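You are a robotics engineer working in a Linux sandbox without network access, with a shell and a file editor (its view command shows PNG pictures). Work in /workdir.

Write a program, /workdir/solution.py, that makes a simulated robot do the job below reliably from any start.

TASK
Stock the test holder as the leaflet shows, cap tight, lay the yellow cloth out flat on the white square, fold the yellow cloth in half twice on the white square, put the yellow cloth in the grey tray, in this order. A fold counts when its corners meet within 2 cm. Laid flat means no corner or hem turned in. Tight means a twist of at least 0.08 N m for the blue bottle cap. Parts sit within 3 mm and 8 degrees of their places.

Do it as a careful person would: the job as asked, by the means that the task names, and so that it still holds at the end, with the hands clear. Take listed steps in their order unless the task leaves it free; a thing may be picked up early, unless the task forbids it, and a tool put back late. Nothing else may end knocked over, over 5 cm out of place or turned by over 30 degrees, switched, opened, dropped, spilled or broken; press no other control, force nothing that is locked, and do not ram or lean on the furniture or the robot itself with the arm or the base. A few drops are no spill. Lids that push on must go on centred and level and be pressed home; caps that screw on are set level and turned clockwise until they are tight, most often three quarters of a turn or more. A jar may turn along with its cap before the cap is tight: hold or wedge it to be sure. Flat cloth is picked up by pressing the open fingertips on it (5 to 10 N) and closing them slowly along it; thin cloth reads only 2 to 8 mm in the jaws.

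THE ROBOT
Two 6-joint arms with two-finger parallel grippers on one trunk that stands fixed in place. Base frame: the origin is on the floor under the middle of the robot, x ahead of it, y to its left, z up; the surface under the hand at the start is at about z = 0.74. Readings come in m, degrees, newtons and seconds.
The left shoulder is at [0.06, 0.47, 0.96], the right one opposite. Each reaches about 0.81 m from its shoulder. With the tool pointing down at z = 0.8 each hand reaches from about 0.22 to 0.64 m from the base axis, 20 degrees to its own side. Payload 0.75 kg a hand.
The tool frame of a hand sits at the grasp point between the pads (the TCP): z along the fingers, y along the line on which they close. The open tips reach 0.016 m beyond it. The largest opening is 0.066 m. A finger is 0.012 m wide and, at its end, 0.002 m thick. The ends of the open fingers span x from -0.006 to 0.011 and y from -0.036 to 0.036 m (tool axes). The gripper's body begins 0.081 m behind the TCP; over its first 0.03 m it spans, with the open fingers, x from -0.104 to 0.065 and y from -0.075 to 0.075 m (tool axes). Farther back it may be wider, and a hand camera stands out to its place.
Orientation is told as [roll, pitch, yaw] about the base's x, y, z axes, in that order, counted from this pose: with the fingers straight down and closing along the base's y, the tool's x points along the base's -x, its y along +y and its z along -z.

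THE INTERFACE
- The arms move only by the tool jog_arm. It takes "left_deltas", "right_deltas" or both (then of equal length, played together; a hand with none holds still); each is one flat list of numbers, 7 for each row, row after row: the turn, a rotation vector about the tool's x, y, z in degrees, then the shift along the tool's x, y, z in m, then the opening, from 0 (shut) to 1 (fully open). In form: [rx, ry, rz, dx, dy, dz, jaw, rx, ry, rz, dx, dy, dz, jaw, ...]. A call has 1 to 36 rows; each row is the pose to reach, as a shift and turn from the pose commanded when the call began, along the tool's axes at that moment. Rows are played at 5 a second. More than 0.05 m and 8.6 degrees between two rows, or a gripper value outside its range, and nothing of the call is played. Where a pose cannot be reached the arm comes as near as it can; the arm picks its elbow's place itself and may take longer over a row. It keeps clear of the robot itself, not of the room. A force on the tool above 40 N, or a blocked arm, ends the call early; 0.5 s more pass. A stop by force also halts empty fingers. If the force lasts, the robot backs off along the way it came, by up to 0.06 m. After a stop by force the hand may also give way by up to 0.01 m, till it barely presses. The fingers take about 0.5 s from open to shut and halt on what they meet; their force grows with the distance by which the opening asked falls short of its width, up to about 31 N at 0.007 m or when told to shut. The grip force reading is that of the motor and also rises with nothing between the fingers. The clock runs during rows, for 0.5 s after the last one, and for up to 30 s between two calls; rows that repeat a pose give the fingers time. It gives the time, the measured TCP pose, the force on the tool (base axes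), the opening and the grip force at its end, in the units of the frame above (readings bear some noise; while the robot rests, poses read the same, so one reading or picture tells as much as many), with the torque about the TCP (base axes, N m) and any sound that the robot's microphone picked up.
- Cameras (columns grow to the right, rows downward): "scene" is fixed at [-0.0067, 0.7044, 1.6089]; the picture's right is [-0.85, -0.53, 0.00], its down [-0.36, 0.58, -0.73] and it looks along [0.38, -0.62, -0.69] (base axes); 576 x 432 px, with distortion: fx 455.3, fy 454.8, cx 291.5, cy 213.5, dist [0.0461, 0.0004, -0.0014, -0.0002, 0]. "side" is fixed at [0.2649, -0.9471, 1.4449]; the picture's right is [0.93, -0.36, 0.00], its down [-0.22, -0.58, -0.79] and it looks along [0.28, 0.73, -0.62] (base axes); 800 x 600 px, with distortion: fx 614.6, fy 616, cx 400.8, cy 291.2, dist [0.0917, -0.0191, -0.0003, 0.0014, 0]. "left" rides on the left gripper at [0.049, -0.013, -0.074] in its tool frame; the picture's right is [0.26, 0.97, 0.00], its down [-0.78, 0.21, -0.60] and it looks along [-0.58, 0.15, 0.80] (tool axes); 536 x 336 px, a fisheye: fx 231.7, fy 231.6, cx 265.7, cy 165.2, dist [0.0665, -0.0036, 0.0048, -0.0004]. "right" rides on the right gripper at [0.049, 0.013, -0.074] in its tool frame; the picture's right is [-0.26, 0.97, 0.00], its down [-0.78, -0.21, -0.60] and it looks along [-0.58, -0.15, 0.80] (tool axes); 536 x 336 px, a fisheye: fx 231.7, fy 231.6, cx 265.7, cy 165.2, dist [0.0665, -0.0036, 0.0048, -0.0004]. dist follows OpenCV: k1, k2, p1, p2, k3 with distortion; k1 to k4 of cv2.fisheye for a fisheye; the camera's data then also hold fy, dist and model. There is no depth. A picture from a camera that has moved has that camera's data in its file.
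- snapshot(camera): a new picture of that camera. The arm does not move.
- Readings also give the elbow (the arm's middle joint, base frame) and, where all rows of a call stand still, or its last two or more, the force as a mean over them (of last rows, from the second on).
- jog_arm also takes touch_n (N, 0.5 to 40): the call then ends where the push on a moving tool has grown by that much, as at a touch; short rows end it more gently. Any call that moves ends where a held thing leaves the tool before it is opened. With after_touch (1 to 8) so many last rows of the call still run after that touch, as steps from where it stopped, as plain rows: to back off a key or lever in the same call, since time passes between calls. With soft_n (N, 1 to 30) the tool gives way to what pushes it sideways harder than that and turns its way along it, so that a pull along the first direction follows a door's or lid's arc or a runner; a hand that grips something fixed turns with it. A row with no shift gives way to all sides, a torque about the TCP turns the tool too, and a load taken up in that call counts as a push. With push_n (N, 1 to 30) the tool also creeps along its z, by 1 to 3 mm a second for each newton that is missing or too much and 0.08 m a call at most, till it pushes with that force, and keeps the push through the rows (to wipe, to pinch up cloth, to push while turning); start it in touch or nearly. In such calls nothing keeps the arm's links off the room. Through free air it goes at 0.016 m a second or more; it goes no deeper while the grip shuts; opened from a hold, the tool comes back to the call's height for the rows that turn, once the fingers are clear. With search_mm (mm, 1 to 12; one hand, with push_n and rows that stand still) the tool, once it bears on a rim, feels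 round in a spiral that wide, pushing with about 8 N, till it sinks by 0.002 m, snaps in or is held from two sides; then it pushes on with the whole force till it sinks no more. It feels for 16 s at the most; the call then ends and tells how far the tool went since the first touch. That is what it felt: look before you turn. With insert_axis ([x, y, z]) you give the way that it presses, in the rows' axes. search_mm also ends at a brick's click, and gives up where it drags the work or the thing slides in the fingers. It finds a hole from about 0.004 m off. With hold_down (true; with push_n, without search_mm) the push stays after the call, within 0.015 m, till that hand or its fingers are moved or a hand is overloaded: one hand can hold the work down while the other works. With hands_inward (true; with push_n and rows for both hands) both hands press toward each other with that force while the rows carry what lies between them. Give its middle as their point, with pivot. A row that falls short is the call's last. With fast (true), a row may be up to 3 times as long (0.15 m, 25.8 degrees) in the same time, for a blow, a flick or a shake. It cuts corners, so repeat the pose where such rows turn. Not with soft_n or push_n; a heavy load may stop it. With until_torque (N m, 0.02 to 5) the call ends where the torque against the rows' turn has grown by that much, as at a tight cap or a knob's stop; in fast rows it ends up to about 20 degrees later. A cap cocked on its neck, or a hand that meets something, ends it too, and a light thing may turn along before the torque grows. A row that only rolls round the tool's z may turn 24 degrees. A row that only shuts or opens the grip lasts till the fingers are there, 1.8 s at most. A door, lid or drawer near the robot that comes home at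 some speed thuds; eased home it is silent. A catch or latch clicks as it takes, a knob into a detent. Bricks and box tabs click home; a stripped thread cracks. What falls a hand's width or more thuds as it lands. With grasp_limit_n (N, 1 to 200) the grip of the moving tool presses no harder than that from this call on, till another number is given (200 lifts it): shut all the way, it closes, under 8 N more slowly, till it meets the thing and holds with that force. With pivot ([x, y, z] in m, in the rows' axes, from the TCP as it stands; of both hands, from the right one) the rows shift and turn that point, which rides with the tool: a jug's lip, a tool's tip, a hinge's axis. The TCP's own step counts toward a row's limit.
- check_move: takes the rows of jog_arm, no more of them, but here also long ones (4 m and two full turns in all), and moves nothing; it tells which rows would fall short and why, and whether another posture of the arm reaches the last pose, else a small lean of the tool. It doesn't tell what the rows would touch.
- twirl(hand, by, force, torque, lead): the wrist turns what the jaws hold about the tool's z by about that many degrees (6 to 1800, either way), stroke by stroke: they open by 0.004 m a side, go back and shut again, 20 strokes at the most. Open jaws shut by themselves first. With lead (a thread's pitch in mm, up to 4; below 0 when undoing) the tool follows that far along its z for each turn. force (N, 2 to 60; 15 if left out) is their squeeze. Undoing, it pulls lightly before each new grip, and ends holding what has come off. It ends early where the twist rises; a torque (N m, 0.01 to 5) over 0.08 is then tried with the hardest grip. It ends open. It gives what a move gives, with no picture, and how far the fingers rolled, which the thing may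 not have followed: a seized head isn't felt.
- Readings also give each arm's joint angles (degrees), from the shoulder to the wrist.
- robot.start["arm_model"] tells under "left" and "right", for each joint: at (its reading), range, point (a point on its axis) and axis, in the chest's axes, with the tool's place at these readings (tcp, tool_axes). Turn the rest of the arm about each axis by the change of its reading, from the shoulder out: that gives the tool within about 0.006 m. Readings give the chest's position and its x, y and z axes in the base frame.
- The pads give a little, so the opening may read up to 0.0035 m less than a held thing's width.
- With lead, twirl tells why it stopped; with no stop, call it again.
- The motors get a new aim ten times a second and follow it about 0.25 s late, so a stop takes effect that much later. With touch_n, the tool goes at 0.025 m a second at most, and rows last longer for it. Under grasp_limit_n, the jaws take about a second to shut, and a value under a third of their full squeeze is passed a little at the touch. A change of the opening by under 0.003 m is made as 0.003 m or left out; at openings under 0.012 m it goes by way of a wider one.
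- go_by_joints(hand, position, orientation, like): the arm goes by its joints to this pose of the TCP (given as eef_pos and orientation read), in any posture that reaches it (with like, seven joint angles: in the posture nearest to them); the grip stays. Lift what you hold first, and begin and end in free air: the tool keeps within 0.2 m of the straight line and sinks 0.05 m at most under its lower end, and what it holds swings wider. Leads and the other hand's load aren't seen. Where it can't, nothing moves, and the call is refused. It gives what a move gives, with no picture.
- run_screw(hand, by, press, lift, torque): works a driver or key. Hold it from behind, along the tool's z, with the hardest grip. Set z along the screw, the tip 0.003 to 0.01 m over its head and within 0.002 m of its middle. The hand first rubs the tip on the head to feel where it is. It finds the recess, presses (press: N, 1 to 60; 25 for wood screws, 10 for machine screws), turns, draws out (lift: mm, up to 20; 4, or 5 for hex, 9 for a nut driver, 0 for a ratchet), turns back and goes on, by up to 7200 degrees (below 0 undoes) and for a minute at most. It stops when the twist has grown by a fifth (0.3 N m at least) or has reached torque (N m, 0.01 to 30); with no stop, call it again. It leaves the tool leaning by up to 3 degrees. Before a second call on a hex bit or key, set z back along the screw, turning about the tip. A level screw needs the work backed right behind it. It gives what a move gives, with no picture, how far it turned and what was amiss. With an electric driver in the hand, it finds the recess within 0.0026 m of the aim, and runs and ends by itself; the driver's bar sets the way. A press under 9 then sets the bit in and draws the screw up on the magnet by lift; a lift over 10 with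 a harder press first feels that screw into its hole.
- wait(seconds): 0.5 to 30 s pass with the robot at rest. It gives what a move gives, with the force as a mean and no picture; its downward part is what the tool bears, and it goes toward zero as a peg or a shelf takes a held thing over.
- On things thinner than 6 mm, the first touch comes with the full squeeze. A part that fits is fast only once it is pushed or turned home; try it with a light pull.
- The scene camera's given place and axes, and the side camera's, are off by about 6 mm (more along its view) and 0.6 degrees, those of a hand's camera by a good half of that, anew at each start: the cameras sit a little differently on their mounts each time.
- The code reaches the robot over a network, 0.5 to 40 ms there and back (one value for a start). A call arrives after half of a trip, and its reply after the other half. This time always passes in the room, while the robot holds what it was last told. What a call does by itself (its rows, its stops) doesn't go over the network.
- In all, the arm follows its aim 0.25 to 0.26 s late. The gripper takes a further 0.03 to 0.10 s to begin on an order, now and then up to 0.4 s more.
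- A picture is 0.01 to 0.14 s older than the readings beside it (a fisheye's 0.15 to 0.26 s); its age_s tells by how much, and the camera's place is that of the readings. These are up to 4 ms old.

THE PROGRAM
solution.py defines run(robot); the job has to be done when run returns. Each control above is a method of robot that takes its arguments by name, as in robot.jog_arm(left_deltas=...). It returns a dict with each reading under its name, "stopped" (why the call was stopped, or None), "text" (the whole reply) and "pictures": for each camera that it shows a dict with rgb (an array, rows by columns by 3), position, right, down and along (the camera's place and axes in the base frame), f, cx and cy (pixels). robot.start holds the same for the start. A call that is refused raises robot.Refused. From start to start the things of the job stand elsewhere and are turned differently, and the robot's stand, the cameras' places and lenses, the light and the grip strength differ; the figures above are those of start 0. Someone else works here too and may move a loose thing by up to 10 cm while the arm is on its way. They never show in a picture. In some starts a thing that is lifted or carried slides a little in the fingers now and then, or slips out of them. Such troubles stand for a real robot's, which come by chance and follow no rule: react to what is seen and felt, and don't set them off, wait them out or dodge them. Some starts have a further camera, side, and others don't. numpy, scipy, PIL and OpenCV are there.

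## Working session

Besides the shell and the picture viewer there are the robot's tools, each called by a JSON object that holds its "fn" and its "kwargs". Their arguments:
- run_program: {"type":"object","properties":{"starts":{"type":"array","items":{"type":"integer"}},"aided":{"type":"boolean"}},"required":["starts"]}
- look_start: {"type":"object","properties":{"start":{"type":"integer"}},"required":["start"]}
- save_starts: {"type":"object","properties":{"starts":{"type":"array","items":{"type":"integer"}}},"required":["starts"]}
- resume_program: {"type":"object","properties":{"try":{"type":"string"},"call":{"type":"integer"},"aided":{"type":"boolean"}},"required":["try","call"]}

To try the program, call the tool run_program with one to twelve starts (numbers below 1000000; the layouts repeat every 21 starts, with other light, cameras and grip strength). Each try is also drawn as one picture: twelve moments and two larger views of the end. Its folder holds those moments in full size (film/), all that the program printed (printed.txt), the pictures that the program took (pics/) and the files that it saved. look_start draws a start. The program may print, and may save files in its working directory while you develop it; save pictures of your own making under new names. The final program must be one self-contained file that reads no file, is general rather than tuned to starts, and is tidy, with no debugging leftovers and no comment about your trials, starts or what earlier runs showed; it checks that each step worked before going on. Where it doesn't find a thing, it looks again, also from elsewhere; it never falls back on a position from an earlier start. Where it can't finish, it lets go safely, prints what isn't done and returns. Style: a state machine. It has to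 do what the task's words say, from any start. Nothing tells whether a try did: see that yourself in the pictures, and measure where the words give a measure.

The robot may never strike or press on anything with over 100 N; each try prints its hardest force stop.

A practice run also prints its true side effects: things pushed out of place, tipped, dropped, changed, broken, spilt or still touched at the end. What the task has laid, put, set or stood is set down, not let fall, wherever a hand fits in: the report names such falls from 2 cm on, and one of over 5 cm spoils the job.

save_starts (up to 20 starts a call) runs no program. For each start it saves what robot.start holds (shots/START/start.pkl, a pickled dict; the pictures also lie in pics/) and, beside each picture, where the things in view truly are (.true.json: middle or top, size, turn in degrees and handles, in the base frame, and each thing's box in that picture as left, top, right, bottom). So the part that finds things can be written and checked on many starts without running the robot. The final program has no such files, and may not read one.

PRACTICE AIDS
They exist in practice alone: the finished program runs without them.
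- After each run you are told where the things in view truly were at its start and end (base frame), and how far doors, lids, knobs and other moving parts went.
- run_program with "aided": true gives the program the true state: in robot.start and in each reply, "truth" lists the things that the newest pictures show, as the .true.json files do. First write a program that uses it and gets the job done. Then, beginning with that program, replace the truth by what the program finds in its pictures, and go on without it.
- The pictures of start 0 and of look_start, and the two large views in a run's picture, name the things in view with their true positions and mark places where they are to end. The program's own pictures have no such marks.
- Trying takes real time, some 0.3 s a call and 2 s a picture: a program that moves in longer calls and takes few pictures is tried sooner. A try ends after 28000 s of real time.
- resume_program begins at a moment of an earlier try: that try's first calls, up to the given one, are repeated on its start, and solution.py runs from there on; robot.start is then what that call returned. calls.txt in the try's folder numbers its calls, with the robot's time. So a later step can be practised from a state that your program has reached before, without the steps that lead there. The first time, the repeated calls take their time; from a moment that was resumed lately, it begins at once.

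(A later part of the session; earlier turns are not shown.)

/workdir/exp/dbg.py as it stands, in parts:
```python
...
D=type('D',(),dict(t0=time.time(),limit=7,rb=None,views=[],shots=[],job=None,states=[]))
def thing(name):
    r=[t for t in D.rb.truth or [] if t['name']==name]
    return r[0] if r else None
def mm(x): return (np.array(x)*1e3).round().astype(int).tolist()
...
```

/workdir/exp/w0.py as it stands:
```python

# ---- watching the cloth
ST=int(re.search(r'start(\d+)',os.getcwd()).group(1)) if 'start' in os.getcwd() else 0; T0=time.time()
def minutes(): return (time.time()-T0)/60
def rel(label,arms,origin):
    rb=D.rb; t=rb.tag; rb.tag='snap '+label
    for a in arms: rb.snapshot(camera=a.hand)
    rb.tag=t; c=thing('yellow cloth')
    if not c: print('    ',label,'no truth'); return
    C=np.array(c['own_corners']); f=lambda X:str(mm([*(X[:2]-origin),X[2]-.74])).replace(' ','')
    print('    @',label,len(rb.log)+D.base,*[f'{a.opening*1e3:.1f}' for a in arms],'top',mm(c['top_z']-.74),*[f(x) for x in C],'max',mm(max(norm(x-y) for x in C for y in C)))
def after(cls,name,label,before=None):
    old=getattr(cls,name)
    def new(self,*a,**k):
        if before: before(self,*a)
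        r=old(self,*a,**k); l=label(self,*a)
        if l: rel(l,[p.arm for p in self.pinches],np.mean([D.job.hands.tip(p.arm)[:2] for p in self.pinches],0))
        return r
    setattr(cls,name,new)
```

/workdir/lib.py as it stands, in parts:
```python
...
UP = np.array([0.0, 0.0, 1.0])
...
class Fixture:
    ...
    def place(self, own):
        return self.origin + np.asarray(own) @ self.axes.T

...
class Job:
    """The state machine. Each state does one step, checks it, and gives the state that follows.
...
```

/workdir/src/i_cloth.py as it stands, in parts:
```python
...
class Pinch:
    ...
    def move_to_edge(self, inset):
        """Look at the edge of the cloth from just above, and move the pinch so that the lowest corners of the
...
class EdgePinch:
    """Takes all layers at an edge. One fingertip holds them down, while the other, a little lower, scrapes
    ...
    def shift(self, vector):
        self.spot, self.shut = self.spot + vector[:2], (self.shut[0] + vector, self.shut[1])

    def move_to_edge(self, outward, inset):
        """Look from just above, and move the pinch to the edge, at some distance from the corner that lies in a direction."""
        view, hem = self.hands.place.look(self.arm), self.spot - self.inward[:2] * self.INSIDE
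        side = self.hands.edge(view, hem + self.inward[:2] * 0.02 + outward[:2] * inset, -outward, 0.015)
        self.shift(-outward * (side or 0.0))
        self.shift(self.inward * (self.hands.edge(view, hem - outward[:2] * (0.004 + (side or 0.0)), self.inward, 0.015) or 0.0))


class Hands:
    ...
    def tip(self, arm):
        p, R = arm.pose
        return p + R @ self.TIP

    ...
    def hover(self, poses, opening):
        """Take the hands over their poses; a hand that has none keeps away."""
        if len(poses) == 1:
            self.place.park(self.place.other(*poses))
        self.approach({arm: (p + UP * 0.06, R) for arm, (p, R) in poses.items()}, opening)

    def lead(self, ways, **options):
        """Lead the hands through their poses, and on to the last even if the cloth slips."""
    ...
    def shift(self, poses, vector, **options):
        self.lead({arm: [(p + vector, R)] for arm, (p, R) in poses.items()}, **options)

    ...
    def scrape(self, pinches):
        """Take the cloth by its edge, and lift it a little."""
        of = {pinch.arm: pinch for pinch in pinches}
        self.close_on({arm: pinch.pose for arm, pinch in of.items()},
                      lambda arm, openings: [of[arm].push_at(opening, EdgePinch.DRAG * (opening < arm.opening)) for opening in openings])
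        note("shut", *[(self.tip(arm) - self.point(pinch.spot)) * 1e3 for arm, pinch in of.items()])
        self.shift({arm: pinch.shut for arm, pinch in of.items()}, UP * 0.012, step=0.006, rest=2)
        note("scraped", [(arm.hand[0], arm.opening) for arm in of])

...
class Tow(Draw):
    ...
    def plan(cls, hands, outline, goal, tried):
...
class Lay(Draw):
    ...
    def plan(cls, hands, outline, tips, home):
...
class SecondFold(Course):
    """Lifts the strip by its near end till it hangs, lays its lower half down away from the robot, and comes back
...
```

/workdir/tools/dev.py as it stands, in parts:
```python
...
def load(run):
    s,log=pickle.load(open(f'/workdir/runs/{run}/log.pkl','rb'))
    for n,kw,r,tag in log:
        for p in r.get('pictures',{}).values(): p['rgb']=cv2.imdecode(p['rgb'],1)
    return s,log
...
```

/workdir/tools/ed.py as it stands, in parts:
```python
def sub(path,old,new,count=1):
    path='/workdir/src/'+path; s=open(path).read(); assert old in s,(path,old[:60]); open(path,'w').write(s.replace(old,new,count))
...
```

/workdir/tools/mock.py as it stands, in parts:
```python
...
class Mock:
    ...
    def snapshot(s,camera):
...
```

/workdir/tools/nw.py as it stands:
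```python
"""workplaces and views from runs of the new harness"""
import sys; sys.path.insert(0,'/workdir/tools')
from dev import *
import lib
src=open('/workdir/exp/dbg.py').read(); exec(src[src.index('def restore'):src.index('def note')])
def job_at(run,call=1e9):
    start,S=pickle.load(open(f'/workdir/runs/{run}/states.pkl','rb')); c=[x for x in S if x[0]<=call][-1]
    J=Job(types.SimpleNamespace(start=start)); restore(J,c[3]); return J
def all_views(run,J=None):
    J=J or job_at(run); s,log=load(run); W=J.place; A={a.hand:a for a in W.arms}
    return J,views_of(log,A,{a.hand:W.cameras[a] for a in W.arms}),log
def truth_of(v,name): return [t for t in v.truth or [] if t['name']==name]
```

View /workdir/view/b.png

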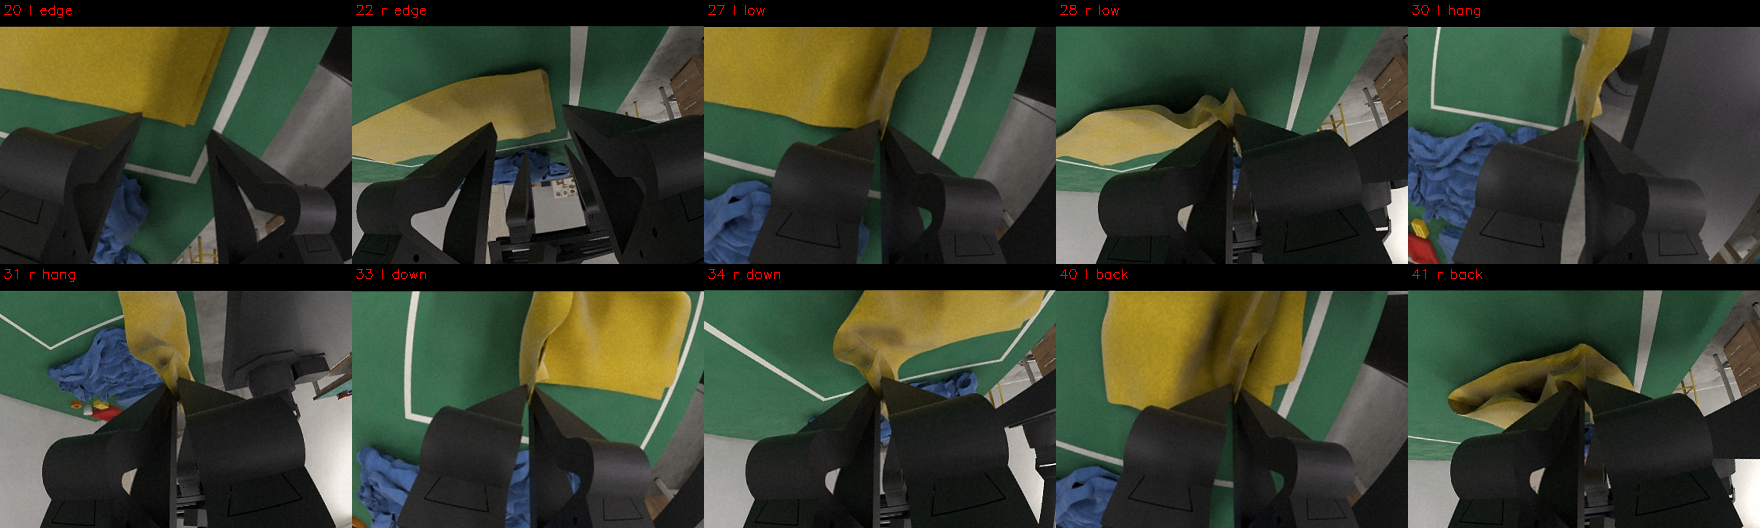

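```bash
cd /workdir; cat tools/cz.py; cat tools/sh.py; python3 - <<'EOF'
import sys; sys.path.insert(0,'/workdir/tools')
from nw import *
s,log=pickle.load(open('/workdir/runs/062_start38/log.pkl','rb'))
for k,(nm,kw,r,tag) in enumerate(log): print(k+1,nm,tag,list(r.get('pictures',{})), r.get('stopped'), round(r.get('left_opening',0)*1e3,1), round(r.get('right_opening',0)*1e3,1))
EOF
```

```text
"""cz.py cols half n run:call ... : the last n wrist views up to that call, zoomed on the cloth, true corners marked"""
import sys; sys.path.insert(0,'/workdir/tools')
from dev import *
ims=[];L=[]; cache={}; half=float(sys.argv[2]); n=int(sys.argv[3]); W=int(min(440,1760/int(sys.argv[1]))); H=W*3//4
for a in sys.argv[4:]:
    run,call=a.split(':'); call=int(call)
    if run not in cache: cache[run]=pickle.load(open(f'/workdir/runs/{run}/log.pkl','rb'))[1]
    sn=[(k,kw,r) for k,(nm,kw,r,tag) in enumerate(cache[run][:call]) if nm=='snapshot'][-n:]
    for k,kw,r in sn:
        p=r['pictures'][kw['camera']]; im=cv2.imdecode(p['rgb'],1)[...,::-1]
        t=[t for t in r.get('truth') or [] if t['name']=='yellow cloth']
        if not t: ims.append(np.zeros((H,W,3),np.uint8)); L.append('none'); continue
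        c=np.array(t[0]['centre'])
        X=(c-p['position'])@np.stack([p['right'],p['down'],p['along']],1); u,v=Lens(p).pixels(X); h=half/norm(X)*p['f']; z=W/2/h
        im=cv2.warpAffine(im,np.array([[z,0,W/2-z*u],[0,z,H/2-z*v]]),(W,H),flags=cv2.INTER_CUBIC)
        im=np.clip((im.astype(float)-60)*1.5,0,255).astype(np.uint8)
        ims.append(np.ascontiguousarray(im)); L.append(f"{run[9:]} {k+1} {kw['camera'][0]} top{round((t[0]['top_z']-.74)*1e3)}")
mont(ims,int(sys.argv[1]),'/workdir/view/b.png',labels=L)
"""montage of the top views saved by see(): sh.py cols size run..."""
import sys; sys.path.insert(0,'/workdir/tools')
from dev import *
def draw(s,size,half=0.2):
    c=s['centre']; k=size/2/half; g=CLOTH_GRID
    f=lambda X:np.stack([size/2-(np.asarray(X)[...,1]-c[1])*k,size/2-(np.asarray(X)[...,0]-c[0])*k],-1)
    u,v=np.meshgrid(np.arange(size),np.arange(size)); X=np.stack([c[0]-(v-size/2)/k,c[1]-(u-size/2)/k],-1)
    im=np.ascontiguousarray(sample(s['im'],(X-g.low)/g.cell)[...,::-1])
    cv2.polylines(im,[(f(s['border'])*8).astype(np.int32)],True,(0,0,120),1,cv2.LINE_AA,3)
    if s['true']:
        for p,col in zip(s['true']['own_corners'],[(0,0,255),(255,0,0),(255,0,255),(255,255,255)]): dots(im,f(p),col,3)
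    for spot,h in s['marks']:
        d=toward(h+90)[:2]*0.015; cv2.line(im,tuple(f(spot+d).astype(int).tolist()),tuple(f(spot-d).astype(int).tolist()),(0,0,0),2)
    return im
if __name__=='__main__':
    cols,size=int(sys.argv[1]),int(sys.argv[2]); ims=[];L=[]
    for run in sys.argv[3:]:
        run,_,sl=run.partition(':')
        S=pickle.load(open(f'/workdir/runs/{run}/shots.pkl','rb')); S=eval(f'S[{sl or ":"}]')
        for s in S: ims.append(draw(s,size)); L.append(f"{run[9:]} #{s['call']} {s['area']:.2f} {s['true']['lies_open'] if s['true'] else ''}")
        while len(ims)%cols and len(sys.argv)>4: ims.append(np.zeros((size,size,3),np.uint8)); L.append('')
    mont(ims,cols,'/workdir/view/a.png',labels=L)
1 wait  [] None 19.6 20.3
2 go_by_joints inspect_cloth [] None 19.6 20.3
3 jog_arm inspect_cloth [] None 65.9 20.3
4 go_by_joints inspect_cloth [] None 65.9 20.3
5 jog_arm inspect_cloth [] None 65.9 65.7
6 wait inspect_cloth [] None 65.9 65.7
7 snapshot inspect_cloth ['left'] None 0.0 0.0
8 wait inspect_cloth [] None 65.9 65.7
9 snapshot inspect_cloth ['right'] None 0.0 0.0
10 go_by_joints inspect_cloth [] None 65.9 65.7
11 go_by_joints inspect_cloth [] None 65.9 65.7
12 wait inspect_cloth [] None 65.9 65.7
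13 snapshot inspect_cloth ['left'] None 0.0 0.0
14 wait inspect_cloth [] None 65.9 65.7
15 snapshot inspect_cloth ['right'] None 0.0 0.0
16 jog_arm fold_again [] None 42.0 65.7
17 jog_arm fold_again [] None 42.0 40.5
18 jog_arm fold_again [] None 42.0 40.5
19 wait snap edge [] None 42.0 40.5
20 snapshot snap edge ['left'] None 0.0 0.0
21 wait snap edge [] None 42.0 40.5
22 snapshot snap edge ['right'] None 0.0 0.0
23 jog_arm fold_again [] None 42.0 40.5
24 jog_arm fold_again [] None 2.5 8.0
25 jog_arm fold_again [] None 2.5 1.9
26 jog_arm fold_again [] None 2.5 1.9
27 snapshot snap low ['left'] None 0.0 0.0
28 snapshot snap low ['right'] None 0.0 0.0
29 jog_arm fold_again [] None 2.5 1.9
30 snapshot snap hang ['left'] None 0.0 0.0
31 snapshot snap hang ['right'] None 0.0 0.0
32 jog_arm fold_again [] None 2.5 1.7
33 snapshot snap down ['left'] None 0.0 0.0
34 snapshot snap down ['right'] None 0.0 0.0
35 wait fold_again [] None 2.5 1.7
36 snapshot fold_again ['left'] None 0.0 0.0
37 wait fold_again [] None 2.5 1.7
38 snapshot fold_again ['right'] None 0.0 0.0
39 jog_arm fold_again [] None 2.5 1.7
40 snapshot snap back ['left'] None 0.0 0.0
41 snapshot snap back ['right'] None 0.0 0.0
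42 jog_arm fold_again [] None 44.3 44.3
43 jog_arm fold_again [] None 44.3 44.3
44 jog_arm inspect_cloth [] None 65.4 44.3
45 jog_arm inspect_cloth [] None 65.4 64.2
46 wait inspect_cloth [] None 65.4 64.2
47 snapshot inspect_cloth ['left'] None 0.0 0.0
48 wait inspect_cloth [] None 65.4 64.2
49 snapshot inspect_cloth ['right'] None 0.0 0.0
50 go_by_joints inspect_cloth [] None 65.4 64.2
51 go_by_joints inspect_cloth [] None 65.4 64.2
52 wait inspect_cloth [] None 65.4 64.2
53 snapshot inspect_cloth ['left'] None 0.0 0.0
54 wait inspect_cloth [] None 65.4 64.2
55 snapshot inspect_cloth ['right'] None 0.0 0.0
```

```bash
cd /workdir; python3 tools/cz.py 4 0.11 4 062_start38:55
```

```text
(no output)
```

View /workdir/view/b.png

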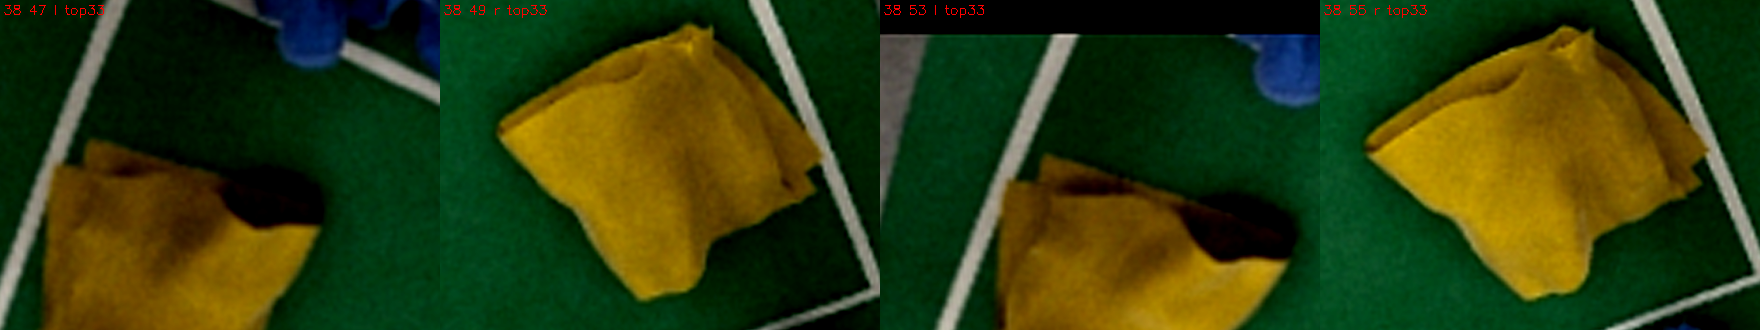

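```bash
cd /workdir; python3 tools/sn.py 062_start38 4 lr 2:10 0.05
```

```text
(no output)
```

View /workdir/view/b.png

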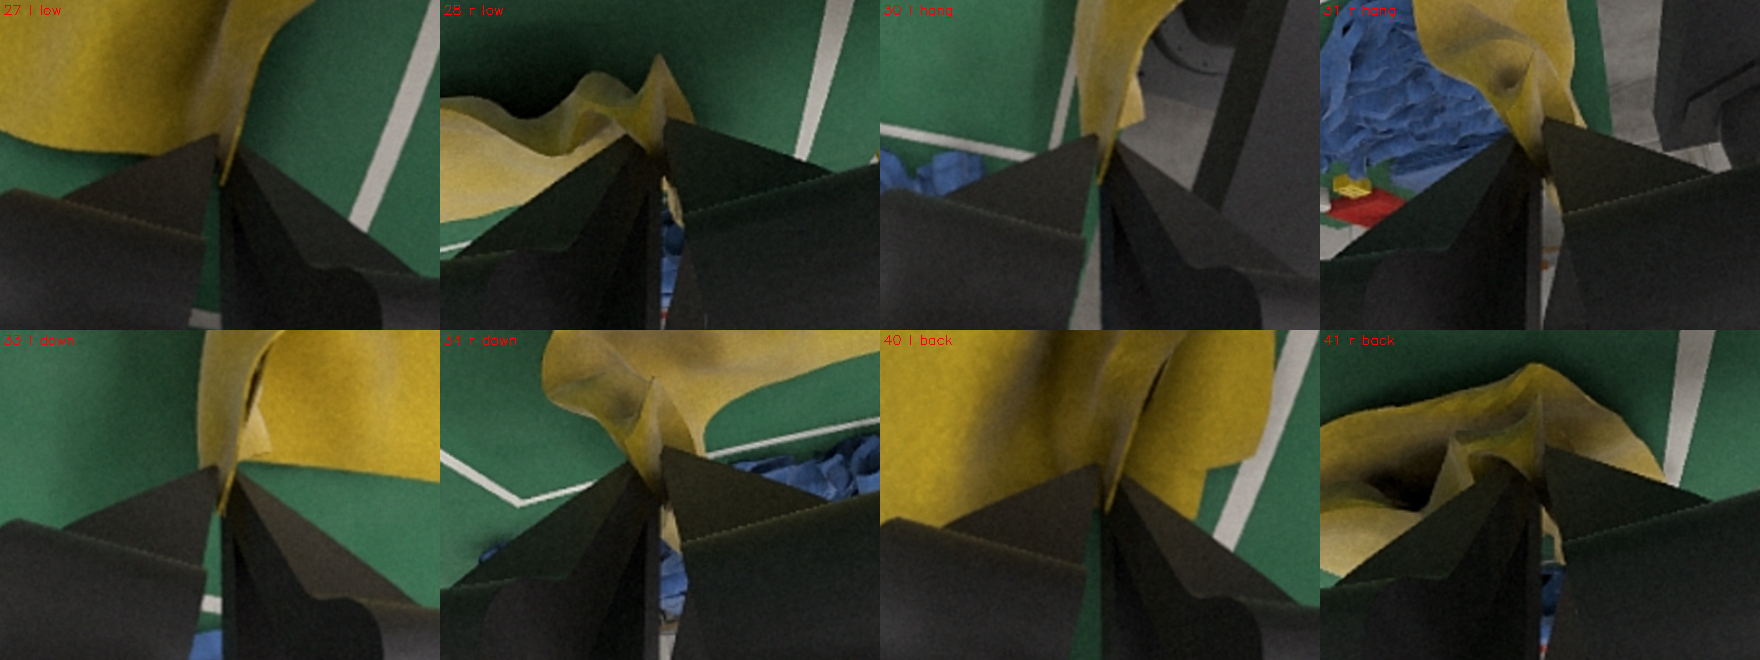

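```bash
cd /workdir; for r in 039 040 041 042; do for d in runs/${r}_*; do echo "== $d"; cut -c1-210 $d/out.txt | head -40; done; done 2>/dev/null | head -90; grep -h "shut" runs/04[3-9]*/out.txt runs/05*/out.txt | cut -c1-100 | head -60
```

```text
== runs/039_start9
start 9 bench 0.7386 [('cell', [0.582, -0.318, 0.763]), ('bottle', [0.561, -0.221, 0.775]), ('cell', [0.669, -0.165, 0.762]), ('cell', [0.541, -0.13, 0.762]), ('cap', [0.674, -0.451, 0.745]), ('loupe', [0.623, 
PAR T=[dict(d=0.0021),dict(d=0.0015,PUSH=6,DRAG=4)]
{'d': 0.0021}
    down tip [12, 0, 1] open 0.036 bottom [3, 7, 1] top [8, 8, 1] tilt 3.2
    close0 tip [23, -1, 1] open 0.0221 bottom [14, 6, 0] top [14, 10, 1] tilt 5.1
    close1 tip [32, 1, 1] open 0.0116 bottom [29, 7, 0] top [28, 11, 0] tilt 9.0
    close2 tip [32, 3, 3] open 0.0061 bottom [32, 9, 0] top [31, 12, 2] tilt 14.2
    up tip [34, 0, 64] open 0.002 bottom [36, 5, 59] top [33, 11, 72] tilt 14.4
    free tip [32, 5, 84] open 0.0401 bottom [12, 11, 2] top [9, 16, 3] tilt 14.2
{'d': 0.0015, 'PUSH': 6, 'DRAG': 4}
    down tip [13, 0, 0] open 0.0337 bottom [0, 11, 1] top [1, 9, 6] tilt 2.1
    close0 tip [18, -1, 0] open 0.0218 bottom [7, 10, 0] top [8, 9, 7] tilt 3.3
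    close1 tip [22, 2, 0] open 0.0133 bottom [16, 12, 0] top [15, 12, 7] tilt 5.7
    close2 tip [28, 4, 2] open 0.0065 bottom [26, 13, 4] top [25, 13, 7] tilt 13.7
    up tip [29, 0, 60] open 0.002 bottom [28, 9, 66] top [28, 9, 67] tilt 13.7
    free tip [25, 3, 82] open 0.0401 bottom [3, 15, 2] top [16, 21, 1] tilt 13.5
== runs/040_start9
start 9 bench 0.7386 [('cell', [0.582, -0.318, 0.763]), ('bottle', [0.561, -0.221, 0.775]), ('cell', [0.669, -0.165, 0.762]), ('cell', [0.541, -0.13, 0.762]), ('cap', [0.674, -0.451, 0.745]), ('loupe', [0.623, 
PAR T=[dict(d=0.0015,PUSH=6,DRAG=2,INSIDE=0.045),dict(d=0.0021,PUSH=8,DRAG=5,INSIDE=0.045)]
{'d': 0.0015, 'PUSH': 6, 'DRAG': 2, 'INSIDE': 0.045}
    down tip [17, -1, 1] open 0.0503 bottom [3, 7, 1] top [8, 6, 2] tilt 1.4
    close0 tip [25, -1, 1] open 0.0333 bottom [10, 7, 1] top [10, 5, 2] tilt 2.1
    close1 tip [35, 0, 1] open 0.0143 bottom [31, 7, 1] top [30, 5, 4] tilt 4.2
    close2 tip [39, 0, 1] open 0.0044 bottom [39, 8, 2] top [38, 6, 4] tilt 13.5
    up tip [39, -1, 61] open 0.0027 bottom [39, 7, 61] top [38, 4, 64] tilt 13.5
    free tip [37, 2, 83] open 0.0398 bottom [14, 9, 1] top [12, 8, 3] tilt 13.4
{'d': 0.0021, 'PUSH': 8, 'DRAG': 5, 'INSIDE': 0.045}
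    down tip [18, -1, 0] open 0.051 bottom [8, 12, 1] top [10, 12, 2] tilt 1.9
    close0 tip [23, -1, 0] open 0.0354 bottom [8, 13, 1] top [5, 12, 2] tilt 2.6
    close1 tip [33, 1, 0] open 0.0163 bottom [24, 11, 0] top [24, 13, 2] tilt 6.0
    close2 tip [40, 3, 0] open 0.0024 bottom [38, 11, 8] top [40, 14, 3] tilt 13.6
    up tip [40, 2, 57] open 0.002 bottom [38, 8, 66] top [40, 13, 59] tilt 13.2
    free tip [41, 2, 75] open 0.0401 bottom [12, 23, 5] top [13, 25, 6] tilt 13.4
== runs/041_start9
start 9 bench 0.7386 [('cell', [0.582, -0.318, 0.763]), ('bottle', [0.561, -0.221, 0.775]), ('cell', [0.669, -0.165, 0.762]), ('cell', [0.541, -0.13, 0.762]), ('cap', [0.674, -0.451, 0.745]), ('loupe', [0.623, 
PAR pass
0.22058732635100853 left 0.0
     down [-2.141  2.055  2.284]
     shut [-1.055  8.151  2.455] 0.0034 33.0
    180 12 (0.27, 0.77, [[440, 29, 753], [451, -34, 741], [449, -35, 741], [437, 34, 759]])
    open 15 (0.27, 0.766, [[446, -9, 766], [451, -34, 741], [449, -35, 741], [446, -14, 766]])
29 313.3 area 0.28 True [0.39  0.032] 0 [136. 132. 134.] [133. 133. 129.] gaps [3. 8. 6. 4.] 
    true (0.27, 0.758, [[447, -21, 756], [451, -34, 741], [449, -35, 741], [450, -23, 757]])
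1.479756767048734 [0.369 0.031] -90.0 96.6925446091671
     down [-0.756 -1.232  2.956]
     shut [-12.19    5.216   2.679] 0.0031 15.3
    rise 38 (0.23, 0.805, [[439, -30, 747], [451, -34, 741], [450, -35, 741], [451, -28, 754]])
    hang 40 (0.27, 0.882, [[418, -230, 792], [406, -90, 742], [405, -87, 741], [404, -246, 750]])
    down 42 (0.32, 0.785, [[434, -371, 747], [383, -270, 741], [374, -254, 741], [403, -329, 763]])
50 317.6 area 0.33 True [ 0.362 -0.364] 28 [113. 114.  69.] [186. 194. 164.] gaps [ 6. 32. 45. 14.] 
    true (0.34, 0.786, [[434, -370, 749], [383, -268, 741], [374, -254, 741], [403, -329, 763]])
tray [ 0.36  -0.426  0.738] 6.692544609167103
== runs/042_start9
start 9 bench 0.7386 [('cell', [0.582, -0.318, 0.763]), ('bottle', [0.561, -0.221, 0.775]), ('cell', [0.669, -0.165, 0.762]), ('cell', [0.541, -0.13, 0.762]), ('cap', [0.674, -0.451, 0.745]), ('loupe', [0.623, 
PAR EdgePinch.INSIDE=0.038;Flip.THICKNESS=0.0013;Stow.THICKNESS=0.0027;Flip.SWEEP=0.053
0.223357687813739 left 0.0
     down [-2.82   1.259  2.218]
     shut [-1.818  5.731  2.862] 0.0095 31.6
    180 12 (0.27, 0.786, [[444, 29, 754], [451, -34, 741], [450, -34, 742], [438, 27, 763]])
    open 15 (0.27, 0.763, [[449, -14, 763], [451, -34, 741], [450, -34, 742], [445, -20, 762]])
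29 311.7 area 0.28 True [0.39  0.032] 0 [136. 132. 136.] [133. 133. 131.] gaps [3. 6. 4. 4.] 
    true (0.27, 0.759, [[449, -20, 758], [451, -34, 741], [450, -34, 742], [447, -23, 759]])
1.483369917909522 [0.362 0.031] -90.0 96.6925446091671
     down [-1.679 -2.79   2.783]
     shut [-11.237   4.035   3.   ] 0.0027 12.7
    rise 38 (0.22, 0.807, [[446, -22, 755], [455, -31, 741], [456, -29, 741], [451, -20, 755]])
    hang 40 (0.22, 0.886, [[404, -242, 781], [396, -95, 741], [398, -98, 741], [376, -247, 751]])
    down 42 (0.31, 0.778, [[408, -358, 751], [381, -271, 741], [382, -271, 741], [371, -340, 758]])
50 316.2 area 0.32 True [ 0.357 -0.374] 21 [131. 106.  84.] [166. 180. 188.] gaps [ 4. 36. 37. 15.] 
    true (0.32, 0.778, [[412, -361, 751], [380, -271, 741], [380, -272, 741], [379, -339, 750]])
tray [ 0.36  -0.426  0.738] 6.692544609167103
     shut [-0.713  5.985  2.242] 0.0031 33.2
     shut [-3.948 -1.365  2.788] 0.0071 20.5
     shut [-0.827  5.414  2.523] 0.0041 11.3
     shut [-4.416  1.029  2.845] 0.0051 18.1
      shut [-0.332  6.99   1.558] 0.0037 33.0
      shut [-5.554 -0.14   3.534] 0.0073 7.0
      shut [-0.276  6.784  0.307] 0.0043 7.2
      shut [3.739 2.264 1.385] 0.0022 9.9
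      shut [-6.804  1.482  2.113] 0.0076 27.1
      shut [0.075 7.039 0.847] 0.0029 19.7
      shut [-1.676  1.063  4.373] 0.0061 23.4
     shut 505 tip [-222, -1, 1] 3.6 top 28 corners [-229, 28, 8] [1, 41, 2] [-6, 40, 12] [-240, 25, 
     shut 430 tip [-221, -1, 2] 5.7 top 19 corners [-10, 45, 12] [-249, 38, 12] [-249, 37, 1] [1, 47
     shut 265 tip [-225, -3, -1] 3.8 top 21 corners [-223, 54, 1] [3, 59, 1] [-1, 60, 2] [-244, 46, 
     shut 520 tip [-227, -2, 0] 13.3 top 34 corners [-252, 37, 10] [-3, 46, 1] [-2, 46, 2] [-254, 38
     shut 307 tip [-227, -1, 2] 10.2 top 42 corners [-231, 28, 42] [-236, 23, 29] [6, 44, 2] [-2, 46
     shut 395 tip [-221, -3, 3] 3.8 top 40 corners [-220, 44, 40] [-237, 40, 0] [5, 52, 2] [-1, 53, 
     shut 309 tip [-225, -3, -1] 5.1 top 27 corners [-222, 45, 10] [3, 56, 1] [1, 56, 2] [-230, 44, 
     shut 480 tip [-226, 1, 1] 3.0 top 31 corners [-238, 36, 13] [1, 45, 1] [-4, 50, 4] [-244, 39, 1
      shut [-2.663  6.864  1.292] 0.0112 19.7
      shut [-1.362  8.287  3.046] 0.0106 30.6
      shut [-7.247  1.386  2.91 ] 0.0038 9.8
      shut [-2.055  4.487  0.292] 0.0029 33.4
      shut [-5.572  0.311  4.162] 0.0101 28.1
      shut [ 4.438 15.003  0.9  ] 0.0029 20.4
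      shut [-6.051  3.72  -5.011] 0.0021 31.9
      shut [-0.456  6.3    0.04 ] 0.0022 32.9
      shut [-1.332  7.901  0.097] 0.0032 33.3
      shut [-1.016  6.05  -0.021] 0.0022 33.4
      shut [ 7.407 -2.52   5.781] 0.0047 12.6
   shut [1, 11, 1] 0.0087 19.6
```

```bash
cd /workdir; python3 - <<'EOF'
import sys; sys.path.insert(0,'/workdir/tools')
from ed import *
f='i_cloth.py'
sub(f,'EdgePinch.DRAG * (opening < arm.opening)','of[arm].DRAG * (opening < arm.opening)')
EOF
cat > exp/p1.py <<'EOF'
D.limit=12
SETS=[(24,1.8,5,5,12,18),(24,1.2,5,4,6,25),(30,1.8,5,5,12,10),(18,1.8,5,5,12,18),(36,1.8,5,5,12,25),(24,2.4,5,5,20,18),(24,1.8,5,5,12,18)]
def trial(job):
    H=job.hands; L,R=H.place.arms; P=SecondFold.plan(H,job.outline).pinches
    hems=[p.spot-p.inward[:2]*p.INSIDE for p in P]; sides=[hems[0][1]+0.012,hems[1][1]-0.018]; hx=[h[0] for h in hems]
    for inside,drop,push,drag,il,ir in SETS:
        print('SET',inside,drop,push,drag,il,ir)
        EdgePinch.INSIDE,EdgePinch.DROP,EdgePinch.PUSH,EdgePinch.DRAG=inside/1e3,drop/1e3,push,drag
        P=[EdgePinch(H,L,np.array([hx[0],sides[0]-il/1e3]),0,90),EdgePinch(H,R,np.array([hx[1],sides[1]+ir/1e3]),0,90,40)]
        poses={p.arm:p.pose for p in P}
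        if inside==SETS[0][0] and drop==SETS[0][1] and not hasattr(D,'h'): H.hover(poses,P[0].span); D.h=1
        H.shift(poses,UP*0.025,opening=P[0].span)
        D.rb.tag='edge'
        for p,inset,s in zip(P,(il,ir),(1,-1)): p.move_to_edge(s*np.cross(UP,p.inward),inset/1e3)
        hx=[p.spot[0]-p.INSIDE for p in P]; sides=[P[0].spot[1]+il/1e3,P[1].spot[1]-ir/1e3]
        c=np.array(thing('yellow cloth')['own_corners'])[1:3]; O=np.array([hx[0],sides[0]]); print('    before',[mm([*(x[:2]-O),x[2]-.74]) for x in c])
        H.scrape(P)
        H.lead({p.arm:[(p.shut[0]+UP*0.035,p.shut[1])] for p in P},step=0.012,rest=2)
        D.rb.tag='snap %d %.1f'%(inside,drop)
        for a in (L,R): D.rb.snapshot(camera=a.hand)
        D.rb.tag='x'; c=np.array(thing('yellow cloth')['own_corners'])[1:3]
        print('    up',mm([*(H.tip(L)[:2]-O),H.tip(L)[2]-.74]),round(L.opening*1e3,1),round(R.opening*1e3,1),[mm([*(x[:2]-O),x[2]-.74]) for x in c])
        H.lead({p.arm:[(p.shut[0]+UP*0.012-p.inward*(inside/1e3-0.014),p.shut[1])] for p in P},step=0.008)
        H.lead({p.arm:[(p.shut[0]+UP*0.012-p.inward*(inside/1e3+0.008),p.shut[1])] for p in P},step=0.006,opening=0.044)
        H.lead({p.arm:[(p.shut[0]+UP*0.04-p.inward*(inside/1e3+0.008),p.shut[1])] for p in P},step=0.015)
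    return None
trial.__name__='fold_again'; Job.fold_again=trial
def _choose(self): return self.inspect_cloth
_choose.__name__='choose_part'; Job.choose_part=_choose; Job.stocked=property(lambda s:bool(s.place.goals))
EOF
python3 tools/build.py dev exp/w0.py exp/p1.py
```

```text
(no output)
```

{"fn": "resume_program", "kwargs": {"try": "055_start38", "call": 235, "aided": true}}

```text
start 38: the program ran to its end; ended at 463 s after 59 calls; force stops 0; side effects: none; picture: runs/063_start38/film.png
truly, at the start (base frame, m): cleaner bottle middle [0.572, -0.107, 0.776], turned 79.0 degrees; black loupe middle [0.518, -0.3, 0.755], turned -3.0 degrees; orange brush middle [0.579, -0.196, 0.745], turned -164.0 degrees; green test cell middle [0.571, -0.294, 0.765], turned 42.0 degrees; green test cell middle [0.657, -0.187, 0.765], turned -159.0 degrees; green test cell middle [0.662, -0.395, 0.765], turned -113.0 degrees; blue bottle cap middle [0.62, -0.387, 0.747], turned -159.0 degrees; yellow cloth middle [0.33, -0.18, 0.76], its own corners [[0.309, -0.111, 0.741], [0.261, -0.184, 0.741], [0.305, -0.255, 0.741], [0.412, -0.165, 0.74]], 26% lying open; white square top [0.435, 0.09, 0.74], turned -90.0 degrees; grey tray top [0.341, -0.456, 0.743], turned -91.0 degrees; grey tray middle [0.341, -0.456, 0.751], turned -91.0 degrees; green safe speaker middle [0.347, -0.586, 0.756], turned -90.0 degrees; silver power switch middle [0.305, -0.586, 0.757], turned -90.0 degrees; green safe speaker middle [0.347, -0.622, 0.756], turned -90.0 degrees; silver power switch middle [0.305, -0.622, 0.757], turned -90.0 degrees; white parts board middle [0.325, -0.64, 0.747], turned -90.0 degrees
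truly, at the end (base frame, m): cleaner bottle middle [0.572, -0.107, 0.776], turned 79.0 degrees; black loupe middle [0.518, -0.3, 0.755], turned -3.0 degrees; orange brush middle [0.579, -0.196, 0.745], turned -164.0 degrees; green test cell middle [0.571, -0.294, 0.765], turned 42.0 degrees; green test cell middle [0.657, -0.187, 0.765], turned -159.0 degrees; green test cell middle [0.662, -0.395, 0.765], turned -113.0 degrees; blue bottle cap middle [0.62, -0.387, 0.747], turned -159.0 degrees; yellow cloth middle [0.412, 0.115, 0.742], its own corners [[0.541, 0.168, 0.744], [0.29, 0.175, 0.75], [0.294, 0.178, 0.741], [0.544, 0.164, 0.744]], 51% lying open; white square top [0.435, 0.09, 0.74], turned -90.0 degrees; grey tray top [0.341, -0.456, 0.743], turned -91.0 degrees; blue t-shirt middle [0.505, 0.417, 0.757], its own corners (two of the hem, then the upper outer ends) [[0.349, 0.239, 0.767], [0.602, 0.361, 0.796], [0.644, 0.41, 0.799], [0.304, 0.541, 0.744]], the middle of its top edge [0.587, 0.537, 0.757], 30% lying open
```

```bash
cd /workdir; grep -v "  edge" runs/063_start38/out.txt; python3 tools/sn.py 063_start38 6 lr : 0.05
```

```text
RESUMED /workdir/runs/055_start38/states.pkl inspect_cloth
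250 398.3 CLOTH 1 0.52  [425, 123] 0 [265, 261, 263] [130, 127, 127] gaps [4, 7, 2, 6] sq 135 tray 642 
    true open 0.52 top 7 d3 [7, 8, 250, 256, 257, 263] dxy [6, 7, 250, 256, 257, 263] z [5, 3, 1, 3]
SET 24 1.8 5 5 12 18
    before [[16, -4, 3], [10, -6, 1]]
      shut [ 2.521 -2.72   1.993] [-0.407  2.472  6.691]
      scraped [('l', 0.0017), ('r', 0.0015)]
    up [24, -12, 31] 1.7 1.5 [[31, -8, 36], [31, -21, 33]]
SET 24 1.2 5 4 6 25
    before [[9, -7, 8], [10, -12, 3]]
      shut [-0.88  -3.631  1.399] [-2.49   2.266  5.958]
      scraped [('l', 0.0017), ('r', 0.0017)]
    up [24, -7, 33] 1.7 1.7 [[29, -8, 49], [29, -12, 47]]
SET 30 1.8 5 5 12 10
    before [[11, -9, 9], [12, -7, 1]]
      shut [-7.923 -2.505  1.686] [-3.15   2.178  5.842]
      scraped [('l', 0.0017), ('r', 0.0025)]
    up [29, -12, 33] 1.7 2.5 [[33, -10, 50], [36, -5, 31]]
SET 18 1.8 5 5 12 18
fold again: cannot unpack non-iterable NoneType object
FAULT 294 []
Traceback (most recent call last):
  File "solution.py", line 2775, in run
    state = state()
  File "solution.py", line 3099, in trial
    H.shift(poses,UP*0.025,opening=P[0].span)
    ~~~~~~~^^^^^^^^^^^^^^^^^^^^^^^^^^^^^^^^^^
  File "solution.py", line 2173, in shift
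    self.lead({arm: [(p + vector, R)] for arm, (p, R) in poses.items()}, **options)
                                               ^^^^^^
TypeError: cannot unpack non-iterable NoneType object
TypeError: cannot unpack non-iterable NoneType object

During handling of the above exception, another exception occurred:

KeyboardInterrupt
END 294 463.3
```

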